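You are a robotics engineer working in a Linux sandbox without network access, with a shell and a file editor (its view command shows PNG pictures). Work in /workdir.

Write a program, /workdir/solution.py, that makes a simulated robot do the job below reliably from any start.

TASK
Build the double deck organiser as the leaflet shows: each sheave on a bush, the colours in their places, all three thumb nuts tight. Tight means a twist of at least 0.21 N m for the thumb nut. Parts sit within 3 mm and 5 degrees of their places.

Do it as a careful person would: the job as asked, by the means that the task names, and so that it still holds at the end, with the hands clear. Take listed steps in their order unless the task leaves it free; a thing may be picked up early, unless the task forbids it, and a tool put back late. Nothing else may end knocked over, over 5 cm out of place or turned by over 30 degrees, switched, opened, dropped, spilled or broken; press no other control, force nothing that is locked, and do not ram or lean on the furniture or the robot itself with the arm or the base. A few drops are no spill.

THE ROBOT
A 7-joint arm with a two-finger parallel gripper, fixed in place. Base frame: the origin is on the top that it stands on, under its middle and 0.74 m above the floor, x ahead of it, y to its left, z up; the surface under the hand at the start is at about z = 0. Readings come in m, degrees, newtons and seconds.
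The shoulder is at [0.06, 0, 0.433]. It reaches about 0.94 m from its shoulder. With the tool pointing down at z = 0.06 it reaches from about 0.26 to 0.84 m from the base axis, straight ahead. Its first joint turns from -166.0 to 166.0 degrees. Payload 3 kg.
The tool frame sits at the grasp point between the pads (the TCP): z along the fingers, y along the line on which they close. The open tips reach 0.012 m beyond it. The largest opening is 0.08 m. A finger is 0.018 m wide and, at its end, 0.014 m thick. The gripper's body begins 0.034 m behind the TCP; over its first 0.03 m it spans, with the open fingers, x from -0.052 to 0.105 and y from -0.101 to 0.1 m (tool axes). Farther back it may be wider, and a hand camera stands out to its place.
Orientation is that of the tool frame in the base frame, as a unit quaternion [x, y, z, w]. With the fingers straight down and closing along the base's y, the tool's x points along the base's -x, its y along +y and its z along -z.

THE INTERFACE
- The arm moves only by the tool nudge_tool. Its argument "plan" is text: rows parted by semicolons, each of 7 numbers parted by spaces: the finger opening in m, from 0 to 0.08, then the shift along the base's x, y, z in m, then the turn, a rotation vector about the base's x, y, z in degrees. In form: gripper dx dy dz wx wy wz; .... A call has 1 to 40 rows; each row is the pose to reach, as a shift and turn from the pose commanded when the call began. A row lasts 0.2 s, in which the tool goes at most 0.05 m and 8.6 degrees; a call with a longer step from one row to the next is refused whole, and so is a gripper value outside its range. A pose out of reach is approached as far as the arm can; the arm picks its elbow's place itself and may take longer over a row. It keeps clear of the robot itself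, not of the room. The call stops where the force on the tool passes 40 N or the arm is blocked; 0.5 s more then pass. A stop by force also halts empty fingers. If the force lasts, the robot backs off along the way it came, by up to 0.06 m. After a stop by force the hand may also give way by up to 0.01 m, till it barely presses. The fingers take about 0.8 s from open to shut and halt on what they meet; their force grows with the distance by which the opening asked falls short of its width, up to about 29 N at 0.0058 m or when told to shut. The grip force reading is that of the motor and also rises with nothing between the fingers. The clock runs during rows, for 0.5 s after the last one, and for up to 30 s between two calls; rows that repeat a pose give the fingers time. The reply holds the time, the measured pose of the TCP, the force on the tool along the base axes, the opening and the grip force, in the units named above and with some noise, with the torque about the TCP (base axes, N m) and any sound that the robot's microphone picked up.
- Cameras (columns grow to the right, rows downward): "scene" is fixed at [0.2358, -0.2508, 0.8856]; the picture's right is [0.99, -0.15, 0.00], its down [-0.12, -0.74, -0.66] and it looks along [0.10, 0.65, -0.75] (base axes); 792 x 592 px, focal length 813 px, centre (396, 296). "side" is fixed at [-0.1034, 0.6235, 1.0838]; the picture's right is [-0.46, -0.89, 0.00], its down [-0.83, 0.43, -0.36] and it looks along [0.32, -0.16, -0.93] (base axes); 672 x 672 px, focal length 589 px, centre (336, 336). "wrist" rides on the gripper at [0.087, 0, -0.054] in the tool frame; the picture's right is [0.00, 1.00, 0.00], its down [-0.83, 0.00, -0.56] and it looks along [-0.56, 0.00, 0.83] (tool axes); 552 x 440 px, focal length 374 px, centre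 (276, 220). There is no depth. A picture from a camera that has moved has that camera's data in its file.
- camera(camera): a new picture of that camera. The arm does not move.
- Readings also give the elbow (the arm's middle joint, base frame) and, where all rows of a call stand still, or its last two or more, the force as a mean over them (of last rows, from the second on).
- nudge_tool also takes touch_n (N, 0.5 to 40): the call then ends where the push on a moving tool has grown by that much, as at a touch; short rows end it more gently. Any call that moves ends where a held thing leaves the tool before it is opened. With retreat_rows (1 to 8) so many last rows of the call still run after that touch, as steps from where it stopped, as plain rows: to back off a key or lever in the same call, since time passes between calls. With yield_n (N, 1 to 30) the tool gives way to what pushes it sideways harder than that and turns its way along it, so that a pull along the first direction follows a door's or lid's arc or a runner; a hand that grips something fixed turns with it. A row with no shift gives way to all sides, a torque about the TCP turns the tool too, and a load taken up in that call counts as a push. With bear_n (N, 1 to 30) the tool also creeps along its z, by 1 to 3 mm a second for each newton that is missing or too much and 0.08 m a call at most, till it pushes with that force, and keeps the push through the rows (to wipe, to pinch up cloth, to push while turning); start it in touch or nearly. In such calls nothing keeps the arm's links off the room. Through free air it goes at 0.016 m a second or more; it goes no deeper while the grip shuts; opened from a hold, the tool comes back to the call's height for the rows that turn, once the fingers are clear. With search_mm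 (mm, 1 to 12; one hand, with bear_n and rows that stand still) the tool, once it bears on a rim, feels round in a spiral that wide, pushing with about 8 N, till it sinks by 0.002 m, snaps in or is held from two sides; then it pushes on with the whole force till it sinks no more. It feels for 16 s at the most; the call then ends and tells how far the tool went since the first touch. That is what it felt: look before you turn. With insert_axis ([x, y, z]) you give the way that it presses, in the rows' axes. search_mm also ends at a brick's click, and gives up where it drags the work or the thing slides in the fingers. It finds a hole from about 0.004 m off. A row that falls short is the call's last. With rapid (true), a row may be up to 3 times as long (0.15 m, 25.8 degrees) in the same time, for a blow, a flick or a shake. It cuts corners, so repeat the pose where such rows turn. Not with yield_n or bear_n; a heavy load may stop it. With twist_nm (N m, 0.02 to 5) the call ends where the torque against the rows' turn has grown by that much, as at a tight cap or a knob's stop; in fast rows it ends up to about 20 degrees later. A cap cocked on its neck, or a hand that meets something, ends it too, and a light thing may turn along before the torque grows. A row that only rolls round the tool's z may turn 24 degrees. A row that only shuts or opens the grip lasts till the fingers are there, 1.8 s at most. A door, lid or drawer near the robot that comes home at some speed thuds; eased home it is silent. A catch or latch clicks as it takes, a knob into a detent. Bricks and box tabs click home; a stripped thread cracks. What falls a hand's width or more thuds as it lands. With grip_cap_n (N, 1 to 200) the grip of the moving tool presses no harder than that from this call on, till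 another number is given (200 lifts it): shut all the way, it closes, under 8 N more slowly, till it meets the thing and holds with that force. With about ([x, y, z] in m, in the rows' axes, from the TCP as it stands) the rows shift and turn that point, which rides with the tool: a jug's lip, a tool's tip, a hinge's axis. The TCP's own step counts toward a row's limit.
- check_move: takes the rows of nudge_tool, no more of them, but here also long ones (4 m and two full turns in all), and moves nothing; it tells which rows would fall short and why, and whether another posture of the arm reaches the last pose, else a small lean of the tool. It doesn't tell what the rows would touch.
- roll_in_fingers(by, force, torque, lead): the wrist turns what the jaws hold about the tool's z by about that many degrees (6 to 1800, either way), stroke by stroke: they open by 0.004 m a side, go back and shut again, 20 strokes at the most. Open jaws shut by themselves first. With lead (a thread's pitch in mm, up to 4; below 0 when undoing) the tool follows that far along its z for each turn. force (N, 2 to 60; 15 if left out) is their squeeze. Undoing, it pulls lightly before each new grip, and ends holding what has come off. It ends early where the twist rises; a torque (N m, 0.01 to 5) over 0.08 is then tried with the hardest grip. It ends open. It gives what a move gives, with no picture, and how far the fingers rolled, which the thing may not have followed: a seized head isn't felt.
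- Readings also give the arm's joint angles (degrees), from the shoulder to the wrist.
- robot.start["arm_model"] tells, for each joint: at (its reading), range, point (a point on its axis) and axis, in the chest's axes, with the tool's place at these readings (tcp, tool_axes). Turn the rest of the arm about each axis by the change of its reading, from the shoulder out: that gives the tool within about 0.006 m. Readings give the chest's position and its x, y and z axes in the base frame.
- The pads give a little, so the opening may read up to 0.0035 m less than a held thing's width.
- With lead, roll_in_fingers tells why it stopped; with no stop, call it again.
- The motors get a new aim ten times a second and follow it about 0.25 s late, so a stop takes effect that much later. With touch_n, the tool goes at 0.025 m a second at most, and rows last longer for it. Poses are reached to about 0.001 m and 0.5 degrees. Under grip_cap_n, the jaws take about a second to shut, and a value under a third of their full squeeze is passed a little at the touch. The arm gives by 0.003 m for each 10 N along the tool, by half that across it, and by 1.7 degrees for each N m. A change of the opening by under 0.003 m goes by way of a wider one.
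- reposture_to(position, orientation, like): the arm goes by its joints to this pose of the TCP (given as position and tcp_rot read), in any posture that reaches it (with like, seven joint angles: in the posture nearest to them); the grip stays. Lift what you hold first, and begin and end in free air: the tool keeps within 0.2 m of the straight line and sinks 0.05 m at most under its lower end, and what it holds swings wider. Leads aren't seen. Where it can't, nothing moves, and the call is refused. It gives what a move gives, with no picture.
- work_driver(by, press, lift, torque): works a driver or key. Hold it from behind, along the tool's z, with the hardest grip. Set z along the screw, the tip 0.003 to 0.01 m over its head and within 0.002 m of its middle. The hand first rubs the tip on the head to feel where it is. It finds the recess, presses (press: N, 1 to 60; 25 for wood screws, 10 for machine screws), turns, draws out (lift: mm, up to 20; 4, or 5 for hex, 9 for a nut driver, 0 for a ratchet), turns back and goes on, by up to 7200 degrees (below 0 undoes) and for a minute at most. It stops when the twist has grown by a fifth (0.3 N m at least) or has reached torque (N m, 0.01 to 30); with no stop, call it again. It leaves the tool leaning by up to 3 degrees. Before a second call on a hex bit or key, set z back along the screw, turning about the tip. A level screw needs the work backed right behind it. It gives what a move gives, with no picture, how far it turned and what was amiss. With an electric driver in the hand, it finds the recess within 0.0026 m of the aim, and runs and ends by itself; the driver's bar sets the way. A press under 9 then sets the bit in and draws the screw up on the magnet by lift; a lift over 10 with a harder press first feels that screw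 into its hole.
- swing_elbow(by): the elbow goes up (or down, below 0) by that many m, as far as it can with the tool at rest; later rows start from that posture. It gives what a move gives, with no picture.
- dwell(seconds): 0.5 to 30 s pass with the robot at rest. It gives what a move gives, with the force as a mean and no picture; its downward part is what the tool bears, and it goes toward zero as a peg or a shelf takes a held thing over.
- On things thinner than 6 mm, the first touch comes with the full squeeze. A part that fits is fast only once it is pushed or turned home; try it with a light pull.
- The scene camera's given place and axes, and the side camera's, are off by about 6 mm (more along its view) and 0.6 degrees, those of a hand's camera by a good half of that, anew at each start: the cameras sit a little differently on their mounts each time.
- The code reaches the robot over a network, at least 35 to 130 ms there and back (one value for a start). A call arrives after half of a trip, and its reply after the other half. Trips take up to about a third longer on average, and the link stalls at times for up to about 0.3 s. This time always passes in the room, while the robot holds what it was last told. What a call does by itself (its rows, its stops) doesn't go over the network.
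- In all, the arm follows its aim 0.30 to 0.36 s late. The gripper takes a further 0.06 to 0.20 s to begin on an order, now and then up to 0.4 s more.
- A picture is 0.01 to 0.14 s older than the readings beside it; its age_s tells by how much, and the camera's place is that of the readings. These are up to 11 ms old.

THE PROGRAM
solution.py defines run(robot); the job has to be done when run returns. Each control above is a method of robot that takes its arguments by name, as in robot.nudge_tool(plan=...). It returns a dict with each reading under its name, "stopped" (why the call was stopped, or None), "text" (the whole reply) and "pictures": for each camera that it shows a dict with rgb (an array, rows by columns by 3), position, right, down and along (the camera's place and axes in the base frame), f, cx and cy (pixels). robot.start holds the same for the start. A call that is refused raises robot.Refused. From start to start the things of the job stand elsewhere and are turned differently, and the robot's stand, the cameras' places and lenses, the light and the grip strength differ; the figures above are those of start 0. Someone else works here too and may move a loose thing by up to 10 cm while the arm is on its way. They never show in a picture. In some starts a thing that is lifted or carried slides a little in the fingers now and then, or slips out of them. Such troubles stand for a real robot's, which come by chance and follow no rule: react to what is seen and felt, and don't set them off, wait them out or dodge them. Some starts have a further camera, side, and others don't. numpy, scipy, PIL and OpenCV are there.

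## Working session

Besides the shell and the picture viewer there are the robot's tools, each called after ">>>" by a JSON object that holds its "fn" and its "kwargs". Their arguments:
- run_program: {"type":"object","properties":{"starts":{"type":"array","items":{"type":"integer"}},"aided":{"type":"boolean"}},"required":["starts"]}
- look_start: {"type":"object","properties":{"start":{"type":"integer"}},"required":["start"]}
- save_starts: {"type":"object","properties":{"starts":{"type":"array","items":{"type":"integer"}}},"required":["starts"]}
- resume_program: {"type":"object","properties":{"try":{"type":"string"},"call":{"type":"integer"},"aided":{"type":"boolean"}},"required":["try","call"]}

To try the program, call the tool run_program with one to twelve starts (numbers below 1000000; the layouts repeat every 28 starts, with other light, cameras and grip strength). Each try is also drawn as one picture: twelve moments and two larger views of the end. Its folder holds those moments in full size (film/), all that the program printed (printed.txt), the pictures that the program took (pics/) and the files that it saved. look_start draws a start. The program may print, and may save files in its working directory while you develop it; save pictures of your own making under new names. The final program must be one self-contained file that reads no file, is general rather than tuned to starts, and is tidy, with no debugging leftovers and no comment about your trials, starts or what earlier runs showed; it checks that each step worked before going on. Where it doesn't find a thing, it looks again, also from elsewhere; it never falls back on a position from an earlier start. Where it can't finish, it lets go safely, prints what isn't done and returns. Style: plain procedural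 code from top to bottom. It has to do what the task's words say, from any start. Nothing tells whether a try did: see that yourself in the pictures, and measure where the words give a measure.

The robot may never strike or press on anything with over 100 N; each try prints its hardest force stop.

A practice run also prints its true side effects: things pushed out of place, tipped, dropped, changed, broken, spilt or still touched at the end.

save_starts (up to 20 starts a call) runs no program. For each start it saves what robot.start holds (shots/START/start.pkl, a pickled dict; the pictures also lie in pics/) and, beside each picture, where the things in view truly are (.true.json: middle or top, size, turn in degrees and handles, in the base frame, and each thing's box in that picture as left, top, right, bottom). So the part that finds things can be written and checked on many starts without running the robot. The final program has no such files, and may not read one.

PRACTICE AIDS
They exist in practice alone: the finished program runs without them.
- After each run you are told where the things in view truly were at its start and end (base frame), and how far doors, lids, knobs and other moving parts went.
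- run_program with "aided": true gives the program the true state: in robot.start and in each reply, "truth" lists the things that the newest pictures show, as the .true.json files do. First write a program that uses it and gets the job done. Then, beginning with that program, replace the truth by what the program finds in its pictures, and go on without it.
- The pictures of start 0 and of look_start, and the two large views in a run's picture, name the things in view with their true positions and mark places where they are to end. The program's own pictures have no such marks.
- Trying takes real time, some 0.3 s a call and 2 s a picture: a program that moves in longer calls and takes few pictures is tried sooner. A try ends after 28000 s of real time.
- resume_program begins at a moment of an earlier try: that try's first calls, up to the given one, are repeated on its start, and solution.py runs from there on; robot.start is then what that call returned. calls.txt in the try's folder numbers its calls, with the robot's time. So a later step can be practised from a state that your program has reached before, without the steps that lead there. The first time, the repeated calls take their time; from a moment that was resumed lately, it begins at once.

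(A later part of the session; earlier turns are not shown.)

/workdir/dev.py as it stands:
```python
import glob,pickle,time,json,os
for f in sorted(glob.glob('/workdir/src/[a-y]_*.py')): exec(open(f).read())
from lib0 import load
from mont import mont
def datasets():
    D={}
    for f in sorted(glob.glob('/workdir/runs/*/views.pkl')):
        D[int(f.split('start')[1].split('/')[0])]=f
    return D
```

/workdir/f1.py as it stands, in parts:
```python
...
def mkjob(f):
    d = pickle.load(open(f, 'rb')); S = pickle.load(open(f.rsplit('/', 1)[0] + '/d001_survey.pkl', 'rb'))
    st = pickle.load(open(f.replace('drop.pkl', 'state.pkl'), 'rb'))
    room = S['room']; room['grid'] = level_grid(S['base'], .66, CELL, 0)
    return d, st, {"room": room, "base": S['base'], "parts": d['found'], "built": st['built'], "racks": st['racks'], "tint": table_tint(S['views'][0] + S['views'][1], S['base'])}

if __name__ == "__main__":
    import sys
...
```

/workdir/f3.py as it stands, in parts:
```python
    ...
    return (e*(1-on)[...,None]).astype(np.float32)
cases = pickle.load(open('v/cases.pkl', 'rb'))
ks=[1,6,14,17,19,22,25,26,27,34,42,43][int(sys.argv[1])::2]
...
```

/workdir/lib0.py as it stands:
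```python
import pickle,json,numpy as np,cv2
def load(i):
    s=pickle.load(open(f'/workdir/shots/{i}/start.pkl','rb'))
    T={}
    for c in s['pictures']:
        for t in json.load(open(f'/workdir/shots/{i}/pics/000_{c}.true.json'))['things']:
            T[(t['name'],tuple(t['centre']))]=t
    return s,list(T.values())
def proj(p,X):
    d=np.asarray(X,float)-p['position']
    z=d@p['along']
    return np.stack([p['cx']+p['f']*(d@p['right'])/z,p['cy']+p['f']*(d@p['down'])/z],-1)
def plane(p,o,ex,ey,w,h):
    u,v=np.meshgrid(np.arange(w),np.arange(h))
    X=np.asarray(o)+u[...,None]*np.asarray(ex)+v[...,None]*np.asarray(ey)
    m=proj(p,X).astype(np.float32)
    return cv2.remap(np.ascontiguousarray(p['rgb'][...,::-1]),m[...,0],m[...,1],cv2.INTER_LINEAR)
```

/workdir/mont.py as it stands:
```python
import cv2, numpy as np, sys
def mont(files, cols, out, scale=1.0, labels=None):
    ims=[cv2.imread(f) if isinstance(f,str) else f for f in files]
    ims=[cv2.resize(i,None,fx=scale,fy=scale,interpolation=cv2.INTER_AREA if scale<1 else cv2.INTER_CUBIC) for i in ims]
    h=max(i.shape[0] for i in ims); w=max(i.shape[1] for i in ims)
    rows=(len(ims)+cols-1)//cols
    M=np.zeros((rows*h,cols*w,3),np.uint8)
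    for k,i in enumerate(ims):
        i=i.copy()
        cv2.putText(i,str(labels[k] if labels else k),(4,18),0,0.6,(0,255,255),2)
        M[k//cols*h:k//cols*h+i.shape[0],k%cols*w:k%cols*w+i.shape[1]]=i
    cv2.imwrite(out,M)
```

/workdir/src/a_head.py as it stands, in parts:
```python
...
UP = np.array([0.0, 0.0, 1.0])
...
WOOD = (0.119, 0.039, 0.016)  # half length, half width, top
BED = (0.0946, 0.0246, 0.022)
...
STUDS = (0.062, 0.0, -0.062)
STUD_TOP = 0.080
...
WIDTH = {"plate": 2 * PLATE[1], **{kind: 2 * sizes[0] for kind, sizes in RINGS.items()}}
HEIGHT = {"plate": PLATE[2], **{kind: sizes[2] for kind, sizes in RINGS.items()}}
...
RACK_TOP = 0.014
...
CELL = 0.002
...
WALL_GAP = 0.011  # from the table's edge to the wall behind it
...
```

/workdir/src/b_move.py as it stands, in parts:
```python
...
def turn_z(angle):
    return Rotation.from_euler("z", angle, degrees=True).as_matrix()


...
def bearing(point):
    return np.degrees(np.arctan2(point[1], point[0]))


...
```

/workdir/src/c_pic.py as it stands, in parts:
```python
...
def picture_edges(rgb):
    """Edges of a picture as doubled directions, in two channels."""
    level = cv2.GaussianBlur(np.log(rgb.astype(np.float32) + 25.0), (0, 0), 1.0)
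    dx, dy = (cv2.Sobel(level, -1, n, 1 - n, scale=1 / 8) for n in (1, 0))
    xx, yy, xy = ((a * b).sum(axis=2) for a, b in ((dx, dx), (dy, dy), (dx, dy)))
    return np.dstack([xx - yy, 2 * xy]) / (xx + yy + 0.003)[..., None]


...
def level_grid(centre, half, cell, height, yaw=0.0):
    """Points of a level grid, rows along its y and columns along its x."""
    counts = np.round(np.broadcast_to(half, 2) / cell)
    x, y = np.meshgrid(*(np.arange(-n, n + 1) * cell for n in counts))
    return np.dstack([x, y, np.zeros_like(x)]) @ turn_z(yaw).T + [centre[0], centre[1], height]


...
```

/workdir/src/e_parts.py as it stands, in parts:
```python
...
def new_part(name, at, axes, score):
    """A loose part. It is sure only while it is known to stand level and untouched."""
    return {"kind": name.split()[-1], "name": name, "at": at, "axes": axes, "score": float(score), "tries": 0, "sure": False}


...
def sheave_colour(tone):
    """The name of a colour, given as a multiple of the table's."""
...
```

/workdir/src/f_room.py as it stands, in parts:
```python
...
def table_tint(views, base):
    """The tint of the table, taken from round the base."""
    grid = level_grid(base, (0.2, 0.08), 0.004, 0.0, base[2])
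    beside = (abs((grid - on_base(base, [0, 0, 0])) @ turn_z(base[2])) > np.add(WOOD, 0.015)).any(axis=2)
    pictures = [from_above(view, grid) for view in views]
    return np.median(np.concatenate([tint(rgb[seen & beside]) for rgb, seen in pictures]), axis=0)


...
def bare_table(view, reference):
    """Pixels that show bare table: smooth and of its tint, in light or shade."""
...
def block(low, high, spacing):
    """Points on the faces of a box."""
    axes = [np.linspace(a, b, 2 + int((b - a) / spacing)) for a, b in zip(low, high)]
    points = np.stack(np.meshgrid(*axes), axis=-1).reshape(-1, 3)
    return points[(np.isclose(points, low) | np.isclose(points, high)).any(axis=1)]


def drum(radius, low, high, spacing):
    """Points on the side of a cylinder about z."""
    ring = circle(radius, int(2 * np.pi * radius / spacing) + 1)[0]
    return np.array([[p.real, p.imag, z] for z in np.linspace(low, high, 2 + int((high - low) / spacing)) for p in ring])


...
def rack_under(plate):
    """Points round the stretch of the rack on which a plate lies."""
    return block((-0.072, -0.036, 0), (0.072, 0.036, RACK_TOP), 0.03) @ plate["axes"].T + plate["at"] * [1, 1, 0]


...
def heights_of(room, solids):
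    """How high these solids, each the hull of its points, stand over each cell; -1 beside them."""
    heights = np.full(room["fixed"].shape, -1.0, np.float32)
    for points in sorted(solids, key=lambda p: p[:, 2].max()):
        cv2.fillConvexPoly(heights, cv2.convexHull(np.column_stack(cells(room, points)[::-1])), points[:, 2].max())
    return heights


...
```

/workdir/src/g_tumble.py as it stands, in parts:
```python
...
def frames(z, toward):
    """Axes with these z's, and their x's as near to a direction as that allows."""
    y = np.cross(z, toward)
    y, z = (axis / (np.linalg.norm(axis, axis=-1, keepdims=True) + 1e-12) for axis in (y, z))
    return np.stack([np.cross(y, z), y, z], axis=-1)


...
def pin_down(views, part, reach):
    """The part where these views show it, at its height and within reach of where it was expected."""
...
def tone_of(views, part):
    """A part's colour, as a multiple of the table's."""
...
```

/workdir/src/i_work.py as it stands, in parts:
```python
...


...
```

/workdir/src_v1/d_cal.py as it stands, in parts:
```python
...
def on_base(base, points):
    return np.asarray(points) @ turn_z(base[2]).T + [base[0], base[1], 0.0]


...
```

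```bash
            margins = np.min([clearance(room, levels, points, shifted(poses, share * way)) for share in (0.25, 0.5, 0.75, 1.0)], axis=0)
            choices += [{"cost": costs[n] + 0.008 / margins[n] - 200 * gain, "pose": poses[n], "opening": 0.0, "way": way}
                        for n in np.flatnonzero(margins)]
    return cheapest_first(choices)


def set_down_choices(job):
    """Poses that put the held part on a clear spot of the table, as nearly upright as may be, best first."""
    held, grid = job["held"], job["room"]["grid"]
    worth, bare = roominess(job)
    levels = with_margins(np.where(bare, -1.0, height_map(job).clip(0.004)).astype(np.float32))
    hand = hand_points(held["width"] + 0.008)
    choices = []
    for cell in peaks(worth, 15, -1.0)[:10]:
        poses = turned_poses(yaws_round(grid[cell], 0.0, 10.0), [0.0], [*TILTS, np.clip(held["lean"], min(TILTS), max(TILTS))])
        axes = tool_axes(poses)
        poses[:, :3] = grid[cell] - axes @ held["offset"]
        poses[:, 2] = 0.0012 - np.minimum((axes[:, 2] @ held["points"].T).min(axis=1), (axes[:, 2] @ hand.T).min(axis=1) - 0.001)
        rising = axes[:, 2] @ held["axes"][:, 2]
        askew = np.degrees(np.arccos((rising if held["part"]["kind"] == "nut" else abs(rising)).clip(-1, 1)))
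        costs = pose_costs(job, levels, np.r_[hand, held["points"]], poses) - 40 * worth[cell]
        totals = costs + np.minimum(askew, 48 + abs(askew - 90)) / 6
        choices += [{"cost": totals[n], "pose": poses[n]} for n in np.flatnonzero(costs < 20)]
    return cheapest_first(choices)
E
cat > src/i_work.py <<'E'


# ---------------------------------------------------------------- keeping track of the parts

def forget(job, part):
    job["parts"] = [other for other in job["parts"] if other is not part]


def missing(job, name):
    return sum(part["name"] == name for part in job["parts"]) < sum(step[0] == name for step in job["steps"])


def level_finds(job, views, centre, half, with_plates):
    """The parts that these views show standing level round a place, unless something hides them."""
    found = find_rings(views, centre, half, 0.001, job["tint"])
    if with_plates:
        found += find_plates(views, centre, half, 0.002, job["tint"])
    heights, eyes = solid_heights(dict(job, parts=[])), np.array([view["eye"] for view in views])
    return [part for part in sift_finds(job, found) if in_sight(job["room"], heights, eyes, part["at"] + 0.014 * UP).any()]


def update_parts(job, views, found):
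    """Forget the parts that have left their places, and take in the finds that make up for missing ones."""
    for part in job["parts"]:
        table, seen = table_votes(views, 0.7 * body(part)[None] + 0.3 * part["at"])
        doubted = table.sum() > 0.3 * seen.sum() + 3 or any(
            other["name"] == part["name"] and overlap(part, other) for other in found)
        if doubted and pin_down(views, part, 0.004)["score"] < 0.35:
            forget(job, part)
    for part in found:
        if missing(job, part["name"]) and not any(overlap(part, other) for other in job["parts"]):
            job["parts"].append(part)


def could_lie(job, kind, places):
    """For each place, whether a part's middle could be there: clear of the solid things, and borne by something."""
    under = cells(job["room"], places)
    floor = cv2.dilate(solid_heights(job).clip(0), disc(2))[under]
    support = cv2.dilate(height_map(job).clip(0), disc(15))[under]
    return ((places[:, 2] > floor + HEIGHT[kind] / 2 - 0.003) & (places[:, 2] < support + WIDTH[kind] / 2 + 0.005)
            & (np.hypot(*places[:, :2].T) < 0.95))


def believable(job, views, found, least):
    """The finds that fit the pictures and what is known of the table; of those in one place, the best."""
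    kept = []
    for part, possible in zip(found, could_lie(job, found[0]["kind"], np.array([part["at"] for part in found]))):
        if (possible and part["score"] > least and all(np.linalg.norm(part["at"] - other["at"]) > 0.012 for other in kept)
                and has_its_colour(views, part)):
            kept.append(part)
    return kept


def find_fallen(job, views, name, centre):
    """The likeliest parts of this name round a place, in any pose."""
    kind = name.split()[-1]
    grid = level_grid(centre, 0.08 if kind == "plate" else 0.22, 0.004, HEIGHT[kind] / 2)
    spots = (grid[:, :, None] + np.arange(0.0, 0.095, 0.004)[:, None] * UP).reshape(-1, 3)
    spots = spots[could_lie(job, kind, spots)]
    if not len(spots):
        return []
    views = [without_long_edges(view, kind, centre) for view in views]
    if kind != "plate":
        spots = spots[np.argsort(-roundness(views, kind, spots))[:round(WIDTH[kind] / 0.02 * 3000)]]
    return believable(job, views, find_poses(views, name, spots, 80000, job["base"][2], 20.0), 0.36)


def refit(job, views, part):
    """The whole pose of a part, from close views of where it was expected. None if it is not there."""
    spots = part["at"] + np.mgrid[-3:4, -3:4, -3:4].reshape(3, -1).T * 0.004
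    views = [without_long_edges(view, part["kind"], part["at"]) for view in views]
    found = believable(job, views, find_poses(views, part["name"], spots, 12000, bearing(part["axes"][:, 0]), 3.0), 0.36)
    return dict(found[0], tries=part["tries"]) if found else None


def inspect(job, part):
    """Look at a part closely from three sides. None if it is not there."""
    views = look_round(job, part["at"], part["at"][2] + 0.17, 3)
    forget(job, part)
    seen = refit(job, views, part) if views else None
    trace(job, "inspect", views=[views], part=part, seen=seen, name=part["name"], parts=job["parts"], built=job["built"])
    if seen:
        job["parts"].append(seen)
        carve_rack(job["room"], views, seen)
    return seen


def search_places(job, centre):
    """Places to look at, from a centre outward over the table."""
    grid = level_grid(centre, 0.6, 0.2, 0.008, job["base"][2]).reshape(-1, 3)
    near_table = cv2.dilate((job["room"]["bare"] & job["room"]["open"]).astype(np.uint8), disc(40))[cells(job["room"], grid)]
    heights = solid_heights(job)[cells(job["room"], grid)]
    places = grid[(near_table > 0) & (heights < 0.1) & (np.linalg.norm(grid[:, :2] - job["base"][:2], axis=1) < 0.55)]
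    return [np.r_[centre[:2], 0.008], *sorted(places, key=lambda place: np.linalg.norm(place[:2] - centre[:2]))[:14]]


def search(job, name):
    """Look for a part where it was last, and then farther off. None if it is nowhere to be seen."""
    centre = job["base"] if job["lost"] is None else job["lost"]
    job["lost"], ruled_out = None, []
    set_fingers(job, 0.08)
    for place in search_places(job, centre):
        place[2] += np.clip(height_map(job)[cells(job["room"], place)], 0.0, STUD_TOP)
        views = look_round(job, place, 0.32, 3)
        if not views:
            continue
        found = level_finds(job, views, place, 0.26, "plate" in name)
        known = [id(part) for part in job["parts"]]
        update_parts(job, views, found)
        for fallen in (False, True):
            if fallen:
                candidates = find_fallen(job, views, name, place)
            else:
                candidates = [part for part in job["parts"] if part["name"] == name and id(part) not in known]
            trace(job, "search", views=[views], found=candidates, name=name, place=np.round(place, 3), parts=job["parts"], built=job["built"])
            for candidate in candidates[:3]:
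                forget(job, candidate)
                if all(np.linalg.norm(candidate["at"] - other) > 0.008 for other in ruled_out):
                    part = inspect(job, candidate)
                    if part:
                        return part
                    ruled_out.append(candidate["at"])
    return None


def look_from_above(job, part):
    """The part as the camera shows it from over the grip. None if it has gone."""
    views = [view_with_table(job)]
    seen = pin_down(views, part, 0.006)
    trace(job, "close", views=[views], part=part, seen=seen, shift=np.round(1e3 * (seen["at"] - part["at"]), 1))
    forget(job, part)
    if seen["score"] < 0.4 or not has_its_colour(views, seen):
        return None
    job["parts"].append(seen)
    return seen


def next_part(job, name, stud):
    """The part of this name to deal with next, freshly seen from close by. None if it is not found."""
    alike = [part for part in job["parts"] if part["name"] == name]
    if missing(job, name) and (job["lost"] is not None or not alike):
        part = search(job, name)
        return part if part and stud_through(job, part) in (None, stud) else None
    if not alike:
        return None
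    part = min(alike, key=lambda part: ({stud: 0, None: 1}.get(stud_through(job, part), 2), 0.5 * part["sure"]
                                        + 0.1 * part["tries"] + np.linalg.norm(part["at"][:2] - job["base"][:2])))
    choice = part["sure"] and hover_to_grip(job, part)
    seen = look_from_above(job, part) if choice and not choice["hidden"] else inspect(job, part)
    job["lost"] = None if seen else part["at"]
    return seen


# ---------------------------------------------------------------- picking up and setting down

def holds(job):
    return job["reading"]["opening"] > 0.003


def holds_squarely(job):
    return job["held"]["square"] and abs(job["reading"]["opening"] + 0.001 - job["held"]["width"]) < 0.003


def held_part(job):
    """The held part, where the fingers have it now."""
    axes = measured_axes(job)
    return dict(job["held"]["part"], at=job["reading"]["position"] + axes @ job["held"]["offset"], axes=axes @ job["held"]["axes"])


def check_for_loss(job):
    if job["held"] and not holds(job):
        print("the", job["held"]["part"]["name"], "left the fingers")
        trace(job, "LOSS", name=job["held"]["part"]["name"], pose=np.round(job["pose"], 3))
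        job["lost"], job["held"] = job["pose"][:3].copy(), None


def lower(job, pose, touch, step):
    """Go down to a pose, or till something is in the way. True if the tool got there."""
    return move(job, pose, step, touch_n=touch) or job["pose"][2] < pose[2] + 0.001


def rise_to(job, height):
    for _ in range(2):
        if job["pose"][2] < height - 0.002:
            move(job, np.r_[job["pose"][:2], height, job["pose"][3:]], 0.02)
            check_for_loss(job)


def view_of_hand(job):
    view = take_view(job)
    view["free"][:] = True
    return view


def close_on(job, part, width, square):
    """Shut the fingers on a part and note where it is between them. True if they hold it."""
    if abs(set_fingers(job, 0.0) + 0.001 - width) > (0.003 if square else 0.005):
        set_fingers(job, min(max(width, job["reading"]["opening"]) + 0.008, 0.08))
        return False
    axes = measured_axes(job)
    offset = (part["at"] - job["reading"]["position"]) @ axes * [1, 0, 1]
    job["held"] = {"part": part, "offset": offset, "axes": axes.T @ part["axes"], "width": width, "square": square,
                   "points": (body(part) - part["at"]) @ axes + offset, "grip": job["pose"].copy(),
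                   "lean": lean_in_hand(part, job["pose"][None])[0]}
    if square:
        job["held"]["axes"] = TOOL_DOWN
    return True


def check_grip(job):
    """See where along the pads the part has come to lie."""
    view, expected = view_of_hand(job), held_part(job)
    seen = pin_down([view], expected, 0.006)
    shift = (seen["at"] - expected["at"]) @ measured_axes(job) * (seen["score"] > 0.35)
    trace(job, "inhand", view=view, part=expected, shift=np.round(1e3 * shift, 2), score=round(seen["score"], 2))
    job["held"]["seen"] = job["held"]["offset"] + shift
    job["held"]["offset"][0] += shift[0] * (1.0 if abs(shift[0]) > 0.0012 else 0.5)


def check_slide(job):
    """See whether the part has slid down between the pads, and allow for it."""
    view, part = view_of_hand(job), held_part(job)
    drops = np.arange(-0.001, 0.012, 0.00025)
    places = job["reading"]["position"] + measured_axes(job) @ job["held"]["seen"] - drops[:, None] * UP
    scores = pose_scores([view], part["kind"], places, np.tile(part["axes"], (len(drops), 1, 1)), False)
    trace(job, "slide", view=view, part=part, drop=round(1e3 * drops[scores.argmax()], 2), score=round(scores.max(), 2))
    if scores.max() > 0.3 and drops[scores.argmax()] > 0.0008:
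        job["held"]["offset"][2] += drops[scores.argmax()]


def hover_over(job, choices):
    """Go over the best of these choices with the fingers opened to suit. None if there is none."""
    if choices and choices[0]["opening"] < job["opening"] - 0.0005:
        set_fingers(job, choices[0]["opening"])
    choice = go_to_best(job, choices, HOVER)
    if choice and abs(job["opening"] - choice["opening"]) > 0.0005:
        set_fingers(job, choice["opening"])
    return choice


def hover_to_grip(job, part):
    plain = [choice for choice in grip_choices(job, part, False) if choice["cost"] < 5.5 and choice["square"]]
    return hover_over(job, plain) or hover_over(job, grip_choices(job, part, True))


def drag(job, part):
    """Draw a part out of a place where the fingers cannot get round it."""
    choice = hover_over(job, drag_choices(job, part))
    trace(job, "drag", name=part["name"], choice=choice)
    if not choice:
        return
    pose = choice["pose"]
    lower(job, shifted(pose, 0.02 * UP), 4.0, 0.02)
    if not move(job, shifted(pose, -0.004 * UP), 0.002, touch_n=3.0) and job["pose"][2] < pose[2] + 0.015:
        start = job["pose"].copy()
        send(job, np.array([shifted(start, share * choice["way"]) for share in np.linspace(0, 1, 40)]), bear_n=3.0)
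        adopt_measured_pose(job)
        part["at"] = part["at"] + (job["pose"] - start)[:3] * [1, 1, 0]
    rise_to(job, pose[2] + HOVER)


def pick(job, part):
    """Grip a part and lift it, or else draw it into the open. True if it is in the hand."""
    choice = hover_to_grip(job, part)
    part["sure"], part["tries"] = False, part["tries"] + 1
    if not choice:
        if stud_through(job, part) is None:
            drag(job, part)
        return False
    pose = choice["pose"]
    trace(job, "grip", name=part["name"], cost=round(choice["cost"], 1), width=choice["width"], opening=round(choice["opening"], 3), square=choice["square"], pose=np.round(pose, 4))
    if (lower(job, shifted(pose, 0.02 * UP), 6.0, 0.02) and lower(job, pose, 4.0, 0.005)
            and close_on(job, part, choice["width"], choice["square"])):
        forget(job, part)
        if choice["square"]:
            check_grip(job)
    rise_to(job, pose[2] + HOVER)
    return job["held"] is not None


def let_go(job):
    job["held"] = None
    set_fingers(job, min(job["reading"]["opening"] + 0.009, 0.08))


def set_down(job):
    """Put the held part on a clear spot of the table or, failing that, back where it was."""
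    choice = go_to_best(job, set_down_choices(job), 0.05)
    if not choice and holds(job):
        choice = go_to_best(job, [{"pose": job["held"]["grip"]}], HOVER)
    trace(job, "setdown", choice=choice, lean=round(job["held"]["lean"]))
    if choice and lower(job, shifted(choice["pose"], 0.015 * UP), 6.0, 0.015):
        lower(job, shifted(choice["pose"], -0.002 * UP), 3.0, 0.003)
    check_for_loss(job)
    if choice and job["held"]:
        job["parts"].append(held_part(job))
        let_go(job)
    rise_to(job, 0.1)


# ---------------------------------------------------------------- putting the parts in their places

def over_stud(job, stud, height, offset):
    """Poses with a point of the tool at a height on a stud's line and the jaws across the row, the nearer first."""
    place = on_base(job["base"], [stud, 0.0, height])
    yaws = yaw_within_range(job["base"][2] + np.array([0.0, 180.0]), place)
    costs = abs(yaws - job["pose"][3]) + 9 * (abs(yaws - bearing(place) - np.mean(YAW_RANGE)) - 125).clip(0)
    poses = [np.r_[place, yaw, 0.0, 0.0] for yaw in yaws[np.argsort(costs)]]
    return [shifted(pose, -tool_axes(pose) @ offset) for pose in poses]


def go_over_stud(job, stud, height, offset):
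    return go_to_best(job, [{"pose": pose} for pose in over_stud(job, stud, height, offset)], 0.0) is not None


def foot(job):
    """The middle of the held part's underside, in the tool's frame."""
    return job["held"]["offset"] + HEIGHT[job["held"]["part"]["kind"]] / 2 * UP


def underside(job):
    return job["reading"]["position"][2] - foot(job)[2]


def bring_over(job, stud):
    """Carry the held part to just over its stud. True if it is still squarely in the hand."""
    if not (holds_squarely(job) and go_over_stud(job, stud, STUD_TOP + 0.018, foot(job)) and holds_squarely(job)):
        return False
    check_slide(job)
    lower(job, over_stud(job, stud, STUD_TOP + 0.004, foot(job))[0], 6.0, 0.006)
    return holds_squarely(job)


def rub(job):
    """Bear on the held part and work it about a little."""
    angles = np.linspace(0, 6 * np.pi, 36)
    wobble = np.zeros((len(angles), 6))
    wobble[:, 0], wobble[:, 1], wobble[:, 3] = 0.0012 * np.cos(angles), 0.0012 * np.sin(angles), 0.8 * np.sin(1.7 * angles)
    send(job, job["pose"] + abs(np.sin(angles / 6))[:, None] ** 0.5 * wobble, bear_n=8.0)


def feel_down(job, stud, seat):
    """Feel the held part down its stud, working it free where it catches. True if it is well on."""
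    kind = job["held"]["part"]["kind"]
    floor = max(NUT_START if kind == "nut" else seat, LOWEST_TCP - foot(job)[2])
    on = {"nut": NUT_START + 0.002, "sheave": seat + HEIGHT["bush"] - 0.004}.get(kind, STUD_TOP - 0.01)
    goal = over_stud(job, stud, floor - 0.001, foot(job))[0]
    catches = 0
    while catches < 4 and holds_squarely(job) and underside(job) > floor + 0.0012:
        before = underside(job)
        move(job, goal, 0.003, touch_n=8.0)
        trace(job, "insert", name=job["held"]["part"]["name"], under=round(underside(job), 4), force=job["reading"]["force"], off=np.round(1e3 * (job["reading"]["position"] - goal[:3]), 1))
        if holds_squarely(job) and underside(job) > max(before - 0.001, floor + 0.0012):
            catches += 1
            if catches % 2:
                send(job, np.array([job["pose"]] * 3), bear_n=8.0, search_mm=2.0 if underside(job) < on else 5.0)
            else:
                rub(job)
            adopt_measured_pose(job)
            trace(job, "catch", n=catches, stopped=job["reading"]["stopped"], under=round(underside(job), 4))
        goal[:2] = job["pose"][:2]
    return holds_squarely(job) and underside(job) < on


def feel_top(job, part, stud, seat):
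    """Press on a part with the finger tips, either side of the stud. How far is its top above where it belongs?"""
    top = seat + HEIGHT[part["kind"]]
    pose = over_stud(job, stud, top - 0.003, TIP * UP)[0]
    rise_to(job, max(job["pose"][2], top + TIP) + 0.018)
    job["opening"] = 0.028 if part["kind"] == "sheave" else 0.0135
    move(job, np.r_[pose[:2], job["pose"][2], pose[3:]], 0.015)
    set_fingers(job, job["opening"])
    touched = not move(job, pose, 0.003, touch_n=6.0) or job["reading"]["force"][2] > 2.5
    excess = job["reading"]["position"][2] - TIP - top
    trace(job, "feel", name=part["name"], excess=round(1e3 * excess, 1), force=job["reading"]["force"], touched=touched)
    rise_to(job, max(STUD_TOP + 0.04, job["pose"][2] + 0.02))
    return excess if touched else -1.0


def grip_again(job, part, stud, height):
    """Take hold of a part that sits on its stud with its underside at this height."""
    kind = part["kind"]
    part = dict(part, at=on_base(job["base"], [stud, 0.0, height + HEIGHT[kind] / 2]), axes=turn_z(job["base"][2]))
    pose = over_stud(job, stud, max(height + 0.003 * (kind != "plate"), LOWEST_TCP - TIP), TIP * UP)[0]
    set_fingers(job, WIDTH[kind] + 0.014)
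    move(job, np.r_[pose[:2], job["pose"][2], pose[3:]], 0.015)
    return lower(job, pose, 6.0, 0.005) and close_on(job, part, WIDTH[kind], True)


def roll(job, **how):
    """Turn the nut in the fingers. Why that ended early, or None."""
    job["reading"] = job["robot"].roll_in_fingers(force=25, **how)
    job["opening"] = job["reading"]["opening"]
    adopt_measured_pose(job)
    trace(job, "roll", rolled=job["reading"].get("fingers rolled"), stopped=job["reading"]["stopped"], pose=np.round(job["pose"], 4))
    return job["reading"]["stopped"]


def bears_twist(job, start, twist):
    """Grip the nut afresh and turn it on slowly. True if it resists with this twist."""
    set_fingers(job, 0.04)
    move(job, start)
    gripped = abs(set_fingers(job, 0.0) - WIDTH["nut"]) < 0.004
    borne = job["reading"]["ft_torque"][2]
    send(job, job["pose"] - np.arange(1, 41)[:, None] * [0, 0, 0, 0.4, 0, 0], twist_nm=max(twist - borne, 0.02))
    trace(job, "twist", before=borne, turned=round(job["pose"][3] - start[3], 2), stopped=job["reading"]["stopped"], after=job["reading"]["ft_torque"][2])
    return gripped and "torque" in (job["reading"]["stopped"] or "")


def screw_down(job, seat):
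    """Run the held nut down its stud and tighten it. True if it then bears the twist."""
    lowest = seat + foot(job)[2] - 0.0015
    job["held"] = None
    for _ in range(4):
        turn = (job["pose"][2] - lowest) * 1000 / PITCH * 360
        if turn < 90 or roll(job, by=min(turn, 1800), torque=TWISTS[0], lead=PITCH):
            break
    start = np.r_[job["pose"][:3], job["pose"][3] + 8, 0.0, 0.0]
    return any(bears_twist(job, start, twist) for twist in TWISTS)


def settle(job, part, stud, seat):
    """Leave a part on its stud and check it, taking it again if it is not home. True once it is."""
    nut = part["kind"] == "nut"
    for tries_left in (3, 2, 1, 0):
        tight = nut and job["held"] is not None and screw_down(job, seat)
        let_go(job)
        excess = feel_top(job, part, stud, seat)
        if abs(excess) < 0.0013 and tight == nut:
            home = on_base(job["base"], [stud, 0.0, seat + HEIGHT[part["kind"]] / 2])
            job["built"].append(body(dict(part, at=home, axes=turn_z(job["base"][2]))))
            return True
        if not tries_left or excess < -0.002 or not grip_again(job, part, stud, seat + excess):
            break
        if tight:
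            roll(job, by=-900, lead=-PITCH)
            set_fingers(job, 0.0)
        if not feel_down(job, stud, seat):
            break
    if not job["held"]:
        job["lost"] = job["pose"][:3].copy()
    return False


def put_on(job, part, stud, seat):
    """One try at getting a part from where it is to its place. True if it is felt to sit there."""
    if stud_through(job, part) == stud and part["axes"][2, 2] > 0.85:
        if not go_over_stud(job, stud, STUD_TOP + 0.035, TIP * UP):
            return False
        forget(job, part)
    elif not (pick(job, part) and bring_over(job, stud) and feel_down(job, stud, seat)):
        return False
    return settle(job, part, stud, seat)


def fit(job, name, stud, seat):
    """Put a part of this name in its place. False if that fails time and again."""
    unseen = 0
    for _ in range(20):
        part = next_part(job, name, stud)
        if part and put_on(job, part, stud, seat):
            return True
        check_for_loss(job)
        rise_to(job, STUD_TOP + 0.04)
        if job["held"]:
            set_down(job)
        unseen = 0 if part else unseen + 1
        if job["held"] or unseen > 4:
            break
    return False


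def get_to_know(job):
    """Find the base, the room round it and the parts. False if the base is not clearly seen."""
    base = locate_base(job)
    if base is None:
        return False
    wide, close = survey(job, base, WIDE_LOOKS), survey(job, base, CLOSE_LOOKS)
    matches = match_features(wide + close)
    if len(matches) < 5:
        return False
    job["mount"], base, support = calibrate(wide + close, matches, base)
    if support < 300:
        return False
    job["base"] = base = face_label(wide + close, base)
    job["tint"] = table = table_tint(wide + close, base)
    job["room"] = room = map_room(wide, matches, base, table)
    found = find_rings(wide, base, 0.55, 0.001, table) + find_plates(wide, base, 0.45, 0.002, table)
    job["parts"] = [dict(part, sure=True) for part in sift_finds(job, found)]
    map_other_things(room, wide, base, job["parts"])
    job["built"] = [on_base(base, block((-x, -y, 0), (x, y, z), 0.05)) for x, y, z in (WOOD, BED)]
    room["studs"] = heights_of(room, [on_base(base, drum(0.004, 0.0, STUD_TOP, 0.004) + [stud, 0, 0]) for stud in STUDS])
    trace(job, "survey", base=np.round(base, 4), support=support, n=len(job["parts"]), views=(wide, close), room=job["room"], parts=job["parts"], mount=job["mount"])
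    return True


def run(robot):
    steps = [(name, stud, seat) for names, seat in LAYERS for name, stud in zip(names, STUDS if len(names) == 3 else [0.0])]
    job = {"robot": robot, "reading": robot.start, "opening": 0.08, "mount": np.zeros(6), "steps": steps, "held": None, "lost": None}
    adopt_measured_pose(job)
    if any(get_to_know(job) for _ in range(3)):
        while steps and fit(job, *steps[0]):
            steps.pop(0)
        if job["held"]:
            set_down(job)
        rise_to(job, 0.2)
    print("not done: " + ", ".join(step[0] for step in steps) if steps else "the organiser is built and its nuts are tight")
E
cat > src/z_dev.py <<'E'


# ---- dev only
import pickle as _pickle, time as _time
np.set_printoptions(suppress=True, linewidth=200)
_N = [0]
_LOG = []
_KEY = {"bush": "axle bush", "nut": "thumb nut"}
def _brief(job, p):
    if not p: return "-"
    s = f"({p['at'][0]:.4f},{p['at'][1]:.4f},{p['at'][2]:.4f} t{np.degrees(np.arccos(np.clip(p['axes'][2, 2], -1, 1))):.0f} s{p['score']:.2f}"
    T = [t for t in job["robot"].truth or [] if t["name"] == _KEY.get(p["name"], p["name"])]
    if T:
        t = min(T, key=lambda t: np.linalg.norm(t["centre"] - p["at"]))
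        s += f" err{np.round(1e3 * (p['at'] - t['centre'])).astype(int)} T{t.get('tilt')}"
    return s + ")"
def trace(job, tag, **k):
    _N[0] += 1
    big = {a: b for a, b in k.items() if a in ("view", "views", "room", "found", "part", "parts", "built", "seen", "mount")}
    if big:
        def slim(v): return {a: b for a, b in v.items() if a not in ("table", "telling", "edges")}
        if "view" in big: big["view"] = slim(big["view"])
        if "views" in big: big["views"] = [[slim(v) for v in g] for g in big["views"]]
        if "room" in big: big["room"] = {a: (b.astype(np.float32) if b.dtype == float else b) for a, b in big["room"].items() if a != "grid"}
        _pickle.dump(dict(k, **big, truth=job["robot"].truth), open(f"d{_N[0]:03d}_{tag}.pkl", "wb"))
    extra = ([f"seen={_brief(job, k['seen'])}"] if "seen" in k else []) + ([" ".join(_brief(job, p) for p in k["found"][:4])] if "found" in k else [])
    if tag == "inspect": extra.insert(0, f"n={len(k['views'][0])} exp={_brief(job, k['part'])}")
    if k.get("choice"): k["choice"] = {a: np.round(b, 3) for a, b in k["choice"].items()}
    print(f"#{_N[0]} {tag}", *(f"{a}={b}" for a, b in k.items() if a not in big), *extra, file=_LOG[0], flush=True)

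class _Proxy:
    def __init__(s, r):
        s.r = r; s.start = r.start; s.Refused = r.Refused; s.n = 0; s.truth = r.start.get("truth"); s.t0 = _time.time()
    def __getattr__(s, name):
        f = getattr(s.r, name)
        def call(**k):
            s.n += 1
            r = f(**k)
            if isinstance(r, dict) and r.get("truth"): s.truth = r["truth"]
            if name == "check_move":
                t = r if isinstance(r, str) else r.get("text")
                if "fall short" in t: print(f"  {s.n} check {t[17:220]}", file=_LOG[0], flush=True)
            elif name != "camera":
                o = {a: b for a, b in k.items() if a != "plan"}
                rows = k.get("plan", "").count(";") + 1
                print(f"  {s.n} {name[:5]} {rows} {o or ''} t{r['clock']:.0f}/{_time.time() - s.t0:.0f} {r['position']} F{r['force']} o{r['opening']} j3 {r['joint angles'][2]:.0f} j7 {r['joint angles'][6]:.0f} el {r['elbow'][2]:.2f}",
                      (r["stopped"] or "").replace("the force on the tool changed by as much as was asked; the commanded pose now lies on the row's line, as far along as the tool got","TOUCH"), *[f"{a}={r[a]}" for a in r if "sound" in a or "heard" in a], "OUT" * ("out of reach" in r["text"]), file=_LOG[0], flush=True)
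            return r
        return call

_run = run
def run(robot):
    _LOG.append(open("log.txt", "w"))
    _run(_Proxy(robot))
E
./mk.sh; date
```

```text
1893 solution.py
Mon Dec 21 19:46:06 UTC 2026
```

```bash
cd /workdir; cat > conv.py <<'E'
from dev import *
np.set_printoptions(suppress=True, precision=3, linewidth=200)
def trace(*a, **k): pass
import dev; dev.trace = trace
KEY = {"bush": "axle bush", "nut": "thumb nut"}
def cpart(p):
    if "axes" in p: return p
    k = p["kind"]
    if p["lying"]: return dict(new_part(p["name"], p["at"] + WIDTH[k] / 2 * UP, frames(turn_z(p["yaw"])[:, 0], UP), p.get("score", 0)))
    return dict(new_part(p["name"], p["at"] + HEIGHT[k] / 2 * UP, turn_z(p["yaw"]), p.get("score", 0)), sure=True)
def cview(v, t):
    v = dict(v, edges=picture_edges(v["rgb"])); return dict(v, table=bare_table(v, t), telling=v["free"])
_J = {}
def old_job(run):
    if run not in _J:
        _J.clear()
        S = pickle.load(open(run + '/d001_survey.pkl', 'rb')); base = S['base']
        room = S['room']; room['grid'] = level_grid(base, .66, CELL, 0)
        parts = [cpart(p) for p in S.get('found', S.get('parts'))]
        room["fixed"][room["beyond"] > WALL_GAP] = 9.0
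        room["rack"] = heights_of(room, [rack_under(p) for p in parts if p["at"][2] > RACK_TOP])
        room["studs"] = heights_of(room, [on_base(base, drum(0.004, 0.0, STUD_TOP, 0.004) + [s, 0, 0]) for s in STUDS])
        _J[run] = {"room": room, "base": base, "parts": parts, "tint": table_tint(S['views'][0] + S['views'][1], base), "held": None,
                   "built": [on_base(base, block((-x, -y, 0), (x, y, z), 0.05)) for x, y, z in (WOOD, BED)],
                   "pose": np.r_[base[:2], 0.2, bearing(base), 0, 0], "reading": {"opening": 0.08}}
    j = dict(_J[run]); j["room"] = dict(j["room"], rack=j["room"]["rack"].copy()); return j
def true_of(truth, name, at):
    T = [t for t in truth if t["name"] == KEY.get(name, name)]
    return min(T, key=lambda t: np.linalg.norm(t["centre"] - at)) if T else None
E
cat > u1.py <<'E'
from conv import *
rows=[]
for run in sorted(glob.glob('runs/017_*')):
    job=old_job(run)
    for f in sorted(glob.glob(run+'/d*_close.pkl')):
        d=pickle.load(open(f,'rb'))
        if d['part']['lying'] or len(d['views'][0])!=1: continue
        p=cpart(d['part']); V=[cview(v,job['tint']) for v in d['views'][0]]
        t=true_of(d['truth'],p['name'],p['at']); s=pin_down(V,p,.006)
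        off=[pin_down(V,dict(p,at=p['at']+o),.006) for o in ([.009,0,0],[0,.013,0],[-.02,0,0])]
        off=max([o['score'] for o in off if np.linalg.norm(o['at']-s['at'])>.002],default=0)
        e=1e3*(s['at']-t['centre']); eo=1e3*(cpart(d['seen'])['at']-t['centre']) if d['seen'] else np.full(3,99.)
        tone=tone_of(V,s) if p['kind']!='plate' else None
        rows.append((p['name'],np.hypot(*e[:2]),np.hypot(*eo[:2]),s['score'],off,tone,d['seen'] is not None))
for n in sorted({r[0] for r in rows}):
    R=[r for r in rows if r[0]==n and r[6]]
    T=np.array([r[5] for r in R if r[5] is not None])
    print(n,len(R),'err %.2f/%.2f old %.2f/%.2f score min %.2f off max %.2f'%(np.mean([r[1] for r in R]),max(r[1] for r in R),np.mean([r[2] for r in R]),max(r[2] for r in R),min(r[3] for r in R),max(r[4] for r in R)),
          *( ('mean',T.mean(1).min().round(2),T.mean(1).max().round(2),'g/b',(T[:,1]/T[:,2]).min().round(2),(T[:,1]/T[:,2]).max().round(2),'r/g',(T[:,0]/T[:,1]).min().round(2),(T[:,0]/T[:,1]).max().round(2),{sheave_colour(t) for t in T}) if len(T) else ()))
print([(r[0],round(r[1]),round(r[3],2)) for r in rows if not r[6]])
E
time python3 u1.py
```

```text
black sheave 7 err 0.66/1.08 old 0.70/1.26 score min 0.70 off max 0.41 mean 0.26 0.4 g/b 0.96 1.01 r/g 1.12 1.24 {'black'}
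blue sheave 7 err 0.65/0.90 old 0.68/0.95 score min 0.72 off max 0.39 mean 0.47 0.64 g/b 0.54 0.59 r/g 0.61 0.75 {'blue'}
bush 62 err 0.81/4.19 old 0.76/1.76 score min 0.26 off max 0.50 mean 0.27 0.53 g/b 2.05 4.4 r/g 1.27 1.98 {'yellow'}
cover plate 5 err 0.45/0.61 old 0.48/0.60 score min 0.77 off max 0.53
green sheave 8 err 0.68/1.04 old 0.73/1.14 score min 0.69 off max 0.42 mean 0.21 0.63 g/b 1.43 2.18 r/g 0.54 0.63 {'green'}
middle plate 8 err 0.43/0.68 old 0.45/0.68 score min 0.64 off max 0.42
nut 17 err 44.68/297.43 old 44.69/297.37 score min 0.48 off max 0.37 mean 0.59 1.57 g/b 0.94 1.25 r/g 1.04 1.61 {'white', 'black', 'red'}
red sheave 12 err 1.09/3.14 old 1.10/3.07 score min 0.52 off max 0.51 mean 0.44 1.07 g/b 0.95 1.5 r/g 1.8 4.94 {'red'}
white sheave 8 err 0.51/0.99 old 0.50/0.95 score min 0.72 off max 0.40 mean 0.99 1.43 g/b 0.99 1.01 r/g 1.07 1.15 {'white', 'black'}
yellow sheave 7 err 0.51/0.92 old 0.53/0.98 score min 0.71 off max 0.49 mean 0.73 1.1 g/b 3.16 10.27 r/g 1.3 1.39 {'yellow'}
[('nut', 0, np.float32(0.44)), ('bush', 77, np.float32(0.07)), ('bush', 1, np.float32(0.59)), ('nut', 145, np.float32(0.44)), ('nut', 146, np.float32(0.47)), ('bush', 1, np.float32(0.8)), ('bush', 80, np.float32(0.01)), ('nut', 1, np.float32(0.71)), ('nut', 195, np.float32(0.7)), ('red sheave', 5, np.float32(0.41)), ('red sheave', 3, np.float32(0.51)), ('red sheave', 3, np.float32(0.52)), ('red sheave', 6, np.float32(0.47)), ('red sheave', 6, np.float32(0.66)), ('red sheave', 9, np.float32(0.38)), ('red sheave', 6, np.float32(0.66)), ('red sheave', 5, np.float32(0.64)), ('nut', 1, np.float32(0.45)), ('nut', 1, np.float32(0.51)), ('nut', 1, np.float32(0.54)), ('nut', 1, np.float32(0.54)), ('nut', 1, np.float32(0.52)), ('nut', 1, np.float32(0.5)), ('nut', 1, np.float32(0.5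)), ('nut', 1, np.float32(0.5)), ('nut', 1, np.float32(0.5))]
real	0m45.111s
user	0m39.037s
sys	0m2.794s
```

```bash
cd /workdir; cat > u2.py <<'E'
from conv import *
import sys
cases = pickle.load(open('v/cases.pkl', 'rb'))
def case(k):
    f=cases[k]; d=pickle.load(open(f,'rb')); job=old_job(f.rsplit('/',1)[0]); st=pickle.load(open(f.replace('drop.pkl','state.pkl'),'rb'))
    t=d['true']; c=np.array(t['centre'])
    job['built']=st['built'][:2]+st['built'][5:]
    job['parts']=[cpart(p) for p in d['found'] if any(np.linalg.norm(cpart(p)['at']-x['centre'])<.004 for x in d['truth']) or not any(x['name']==KEY.get(p['name'],p['name']) for x in d['truth'])]
    inv={v:k for k,v in KEY.items()}
    for x in d['truth']:
        n=inv.get(x['name'],x['name']); at=np.array(x['centre'])
        if n.split()[-1] in WIDTH and np.linalg.norm(at-c)>.001 and not any(np.linalg.norm(p['at']-at)<.004 for p in job['parts']):
            job['parts'].append(new_part(n,at,turn_z(x.get('yaw',0)),1))
    far,near=([cview(v,job['tint']) for v in g] for g in d['views'])
    return d,job,far,near,t,c
def tilt(p): return np.degrees(np.arccos(p['axes'][2,2].clip(-1,1)))
if __name__=='__main__':
  for k in range(int(sys.argv[1]), len(cases), int(sys.argv[2])):
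    d,job,far,near,t,c=case(k); t0=time.time()
    F=find_fallen(job,far,d['name'],np.r_[d['place'][:2],0.008]); t1=time.time()
    hit=[i for i,p in enumerate(F) if np.linalg.norm(p['at']-c)<.012]
    start=F[hit[0]] if hit else new_part(d['name'],c+[.003,-.002,0],turn_z(t['yaw']),0)
    s=refit(job,near,start)
    fp=[refit(job,near,dict(start,at=c*[1,1,0]+o)) for o in ([.05,0,.012],[-.05,0,.012],[0,.05,.012],[0,-.05,.012])] if 'plate' not in d['name'] else []
    tn=lambda V,p: np.round(tone_of(V,p),2) if p and p['kind']!='plate' else ''
    print(k,d['name'][:6],'T',t['tilt'],'rank',hit[:1],np.round([p['score'] for p in F[:4]],2),'| near',s and ('%.2f'%s['score'],np.round(1e3*(s['at']-c)).astype(int).tolist(),round(tilt(s))),'fp',[round(p['score'],2) for p in fp if p],tn(near,s),'t %.0f'%(t1-t0),flush=True)
    pickle.dump((F,s),open(f'v/fit{k}.pkl','wb'))
E
(OMP_NUM_THREADS=1 python3 u2.py 0 2 > v/o0.txt 2>&1 & OMP_NUM_THREADS=1 python3 u2.py 1 2 > v/o1.txt 2>&1; wait); cat v/o0.txt v/o1.txt | sort -n
```

```text
Still running in the background as job /tmp/bash_jobs.1000/c14cb073afbd (pid 8694).
```

```bash
cd /workdir; cat v/o0.txt v/o1.txt | sort -n | sed 's/np.float32//g'
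```

```text
0 middle T 177 rank [0] [0.87 0.54 0.54 0.52] | near ('0.84', [0, 0, 0], 3) fp []  t 46
1 bush T 94 rank [3] [0.51 0.47 0.42 0.41] | near ('0.48', [0, -1, 1], 84) fp [] [0.64 0.39 0.15] t 23
2 black  T 0 rank [0] [0.69 0.42 0.4 ] | near ('0.75', [-1, 0, 0], 0) fp [0.41] [0.35 0.29 0.29] t 9
3 nut T 0 rank [0] [0.6] | near ('0.54', [0, 0, -1], 0) fp [] [0.75 0.57 0.55] t 14
4 cover  T 0 rank [0] [0.65 0.5  0.41 0.4 ] | near ('0.64', [0, -1, -1], 0) fp []  t 21
5 middle T 0 rank [0] [0.73 0.55 0.52 0.52] | near ('0.74', [0, 0, 0], 0) fp []  t 20
6 bush T 90 rank [0] [0.57 0.55 0.51] | near ('0.55', [0, -1, 0], 90) fp [] [0.76 0.42 0.16] t 8
7 yellow T 0 rank [0] [0.81 0.41 0.38] | near ('0.82', [0, 0, -1], 0) fp [] [1.39 1.01 0.18] t 8
8 bush T 0 rank [0] [0.67 0.52 0.45] | near ('0.75', [0, 0, -1], 0) fp [] [0.58 0.33 0.11] t 7
9 black  T 180 rank [0] [0.69 0.39] | near ('0.68', [0, -1, 0], 0) fp [] [0.29 0.23 0.23] t 8
10 nut T 0 rank [0] [0.82] | near ('0.75', [0, 0, -1], 6) fp [] [0.78 0.56 0.52] t 19
11 bush T 180 rank [0] [0.79 0.48 0.46] | near ('0.80', [0, 0, -1], 0) fp [] [0.47 0.3  0.11] t 17
12 middle T 0 rank [0] [0.84 0.59 0.58 0.58] | near ('0.84', [1, 0, 0], 0) fp []  t 34
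13 red sh T 29 rank [0] [0.8] | near ('0.79', [0, 0, 0], 30) fp [] [1.09 0.29 0.24] t 16
14 bush T 90 rank [2] [0.59 0.58 0.55 0.5 ] | near ('0.49', [-1, 3, 2], 56) fp [] [0.86 0.56 0.29] t 14
15 nut T 0 rank [0] [0.83 0.6 ] | near ('0.74', [1, 0, 0], 7) fp [] [0.83 0.65 0.64] t 17
16 nut T 94 rank [] [0.6  0.42 0.37 0.37] | near ('0.53', [1, 1, 0], 90) fp [] [0.74 0.67 0.67] t 16
17 bush T 90 rank [0] [0.64 0.53 0.46 0.37] | near ('0.61', [0, -1, 0], 90) fp [] [0.76 0.52 0.22] t 13
18 middle T 11 rank [0] [0.91 0.71 0.69 0.67] | near ('0.86', [1, 0, 0], 11) fp []  t 34
19 bush T 90 rank [0] [0.59 0.55 0.51 0.49] | near ('0.60', [0, 0, 0], 90) fp [] [0.77 0.53 0.25] t 15
20 blue s T 179 rank [0] [0.8] | near ('0.80', [0, 0, -1], 0) fp [] [0.4  0.53 0.86] t 14
21 yellow T 26 rank [0] [0.86 0.36] | near ('0.83', [0, 0, 0], 26) fp [0.36, 0.39] [1.34 0.98 0.23] t 15
22 nut T 95 rank [] [0.61 0.38] | near ('0.48', [1, 0, 0], 95) fp [0.57] [0.77 0.65 0.64] t 15
23 yellow T 0 rank [0] [0.77 0.36] | near ('0.78', [0, 0, 0], 0) fp [0.4] [1.33 0.98 0.21] t 14
24 middle T 0 rank [0] [0.83 0.65 0.64 0.59] | near ('0.82', [-1, 0, 0], 0) fp []  t 34
25 bush T 90 rank [1] [0.54 0.51 0.49 0.45] | near ('0.39', [-2, -4, 5], 86) fp [] [0.91 0.53 0.22] t 13
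26 bush T 90 rank [8] [0.58 0.56 0.54 0.53] | near ('0.37', [0, -1, -1], 22) fp [] [0.6  0.34 0.14] t 14
27 nut T 90 rank [] [0.38 0.37] | near ('0.49', [0, 0, 0], 90) fp [] [1.07 0.91 0.91] t 15
28 nut T 0 rank [0] [0.62 0.52 0.36] | near ('0.68', [0, 0, -1], 0) fp [] [0.9  0.68 0.65] t 13
29 blue s T 23 rank [0] [0.79] | near ('0.79', [0, 0, 0], 24) fp [] [0.49 0.64 1.04] t 14
30 red sh T 19 rank [0] [0.66 0.37] | near ('0.67', [-1, 0, 0], 19) fp [] [0.92 0.23 0.19] t 12
31 middle T 0 rank [0] [0.84 0.74 0.72 0.69] | near ('0.80', [0, 0, 0], 0) fp []  t 30
32 yellow T 50 rank [0] [0.75 0.57 0.43 0.39] | near ('0.74', [0, -1, 0], 47) fp [0.43] [1.15 0.83 0.19] t 11
33 black  T 51 rank [] [0.51 0.39] | near None fp []  t 12
34 bush T 90 rank [1] [0.62 0.51 0.5 ] | near ('0.48', [0, 1, 4], 54) fp [] [1.01 0.65 0.32] t 9
35 middle T 0 rank [0] [0.86 0.69 0.67 0.65] | near ('0.81', [-1, 0, 0], 0) fp []  t 23
36 green  T 129 rank [1] [0.59 0.47 0.38 0.37] | near ('0.51', [-2, 0, -1], 57) fp [] [0.24 0.44 0.25] t 10
37 bush T 11 rank [0] [0.68 0.54 0.46 0.42] | near ('0.73', [-1, 0, 0], 10) fp [] [0.66 0.41 0.14] t 9
38 yellow T 154 rank [0] [0.82 0.4 ] | near ('0.84', [0, 0, 0], 27) fp [] [1.47 1.11 0.3 ] t 10
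39 blue s T 90 rank [] [0.49 0.47 0.4 ] | near ('0.62', [-1, 0, 0], 90) fp [] [0.28 0.4  0.67] t 9
40 bush T 0 rank [0] [0.62 0.52 0.44 0.37] | near ('0.66', [0, 0, -1], 0) fp [] [0.45 0.23 0.05] t 11
41 bush T 0 rank [0] [0.77 0.54] | near ('0.80', [1, 0, -1], 0) fp [] [0.4  0.22 0.05] t 11
42 nut T 137 rank [0] [0.49 0.44 0.44 0.42] | near ('0.49', [0, 0, 0], 142) fp [] [0.88 0.72 0.72] t 11
43 bush T 90 rank [0] [0.65 0.4 ] | near ('0.63', [0, 1, -1], 83) fp [] [0.86 0.53 0.21] t 10
44 red sh T 39 rank [3] [0.45 0.42 0.39 0.37] | near None fp []  t 9
45 white  T 19 rank [0] [0.9  0.55] | near ('0.87', [0, 0, 0], 20) fp [] [1.47 1.38 1.37] t 10
46 yellow T 0 rank [0] [0.86 0.38] | near ('0.86', [1, 0, 0], 0) fp [0.4] [1.31 0.98 0.38] t 9
```

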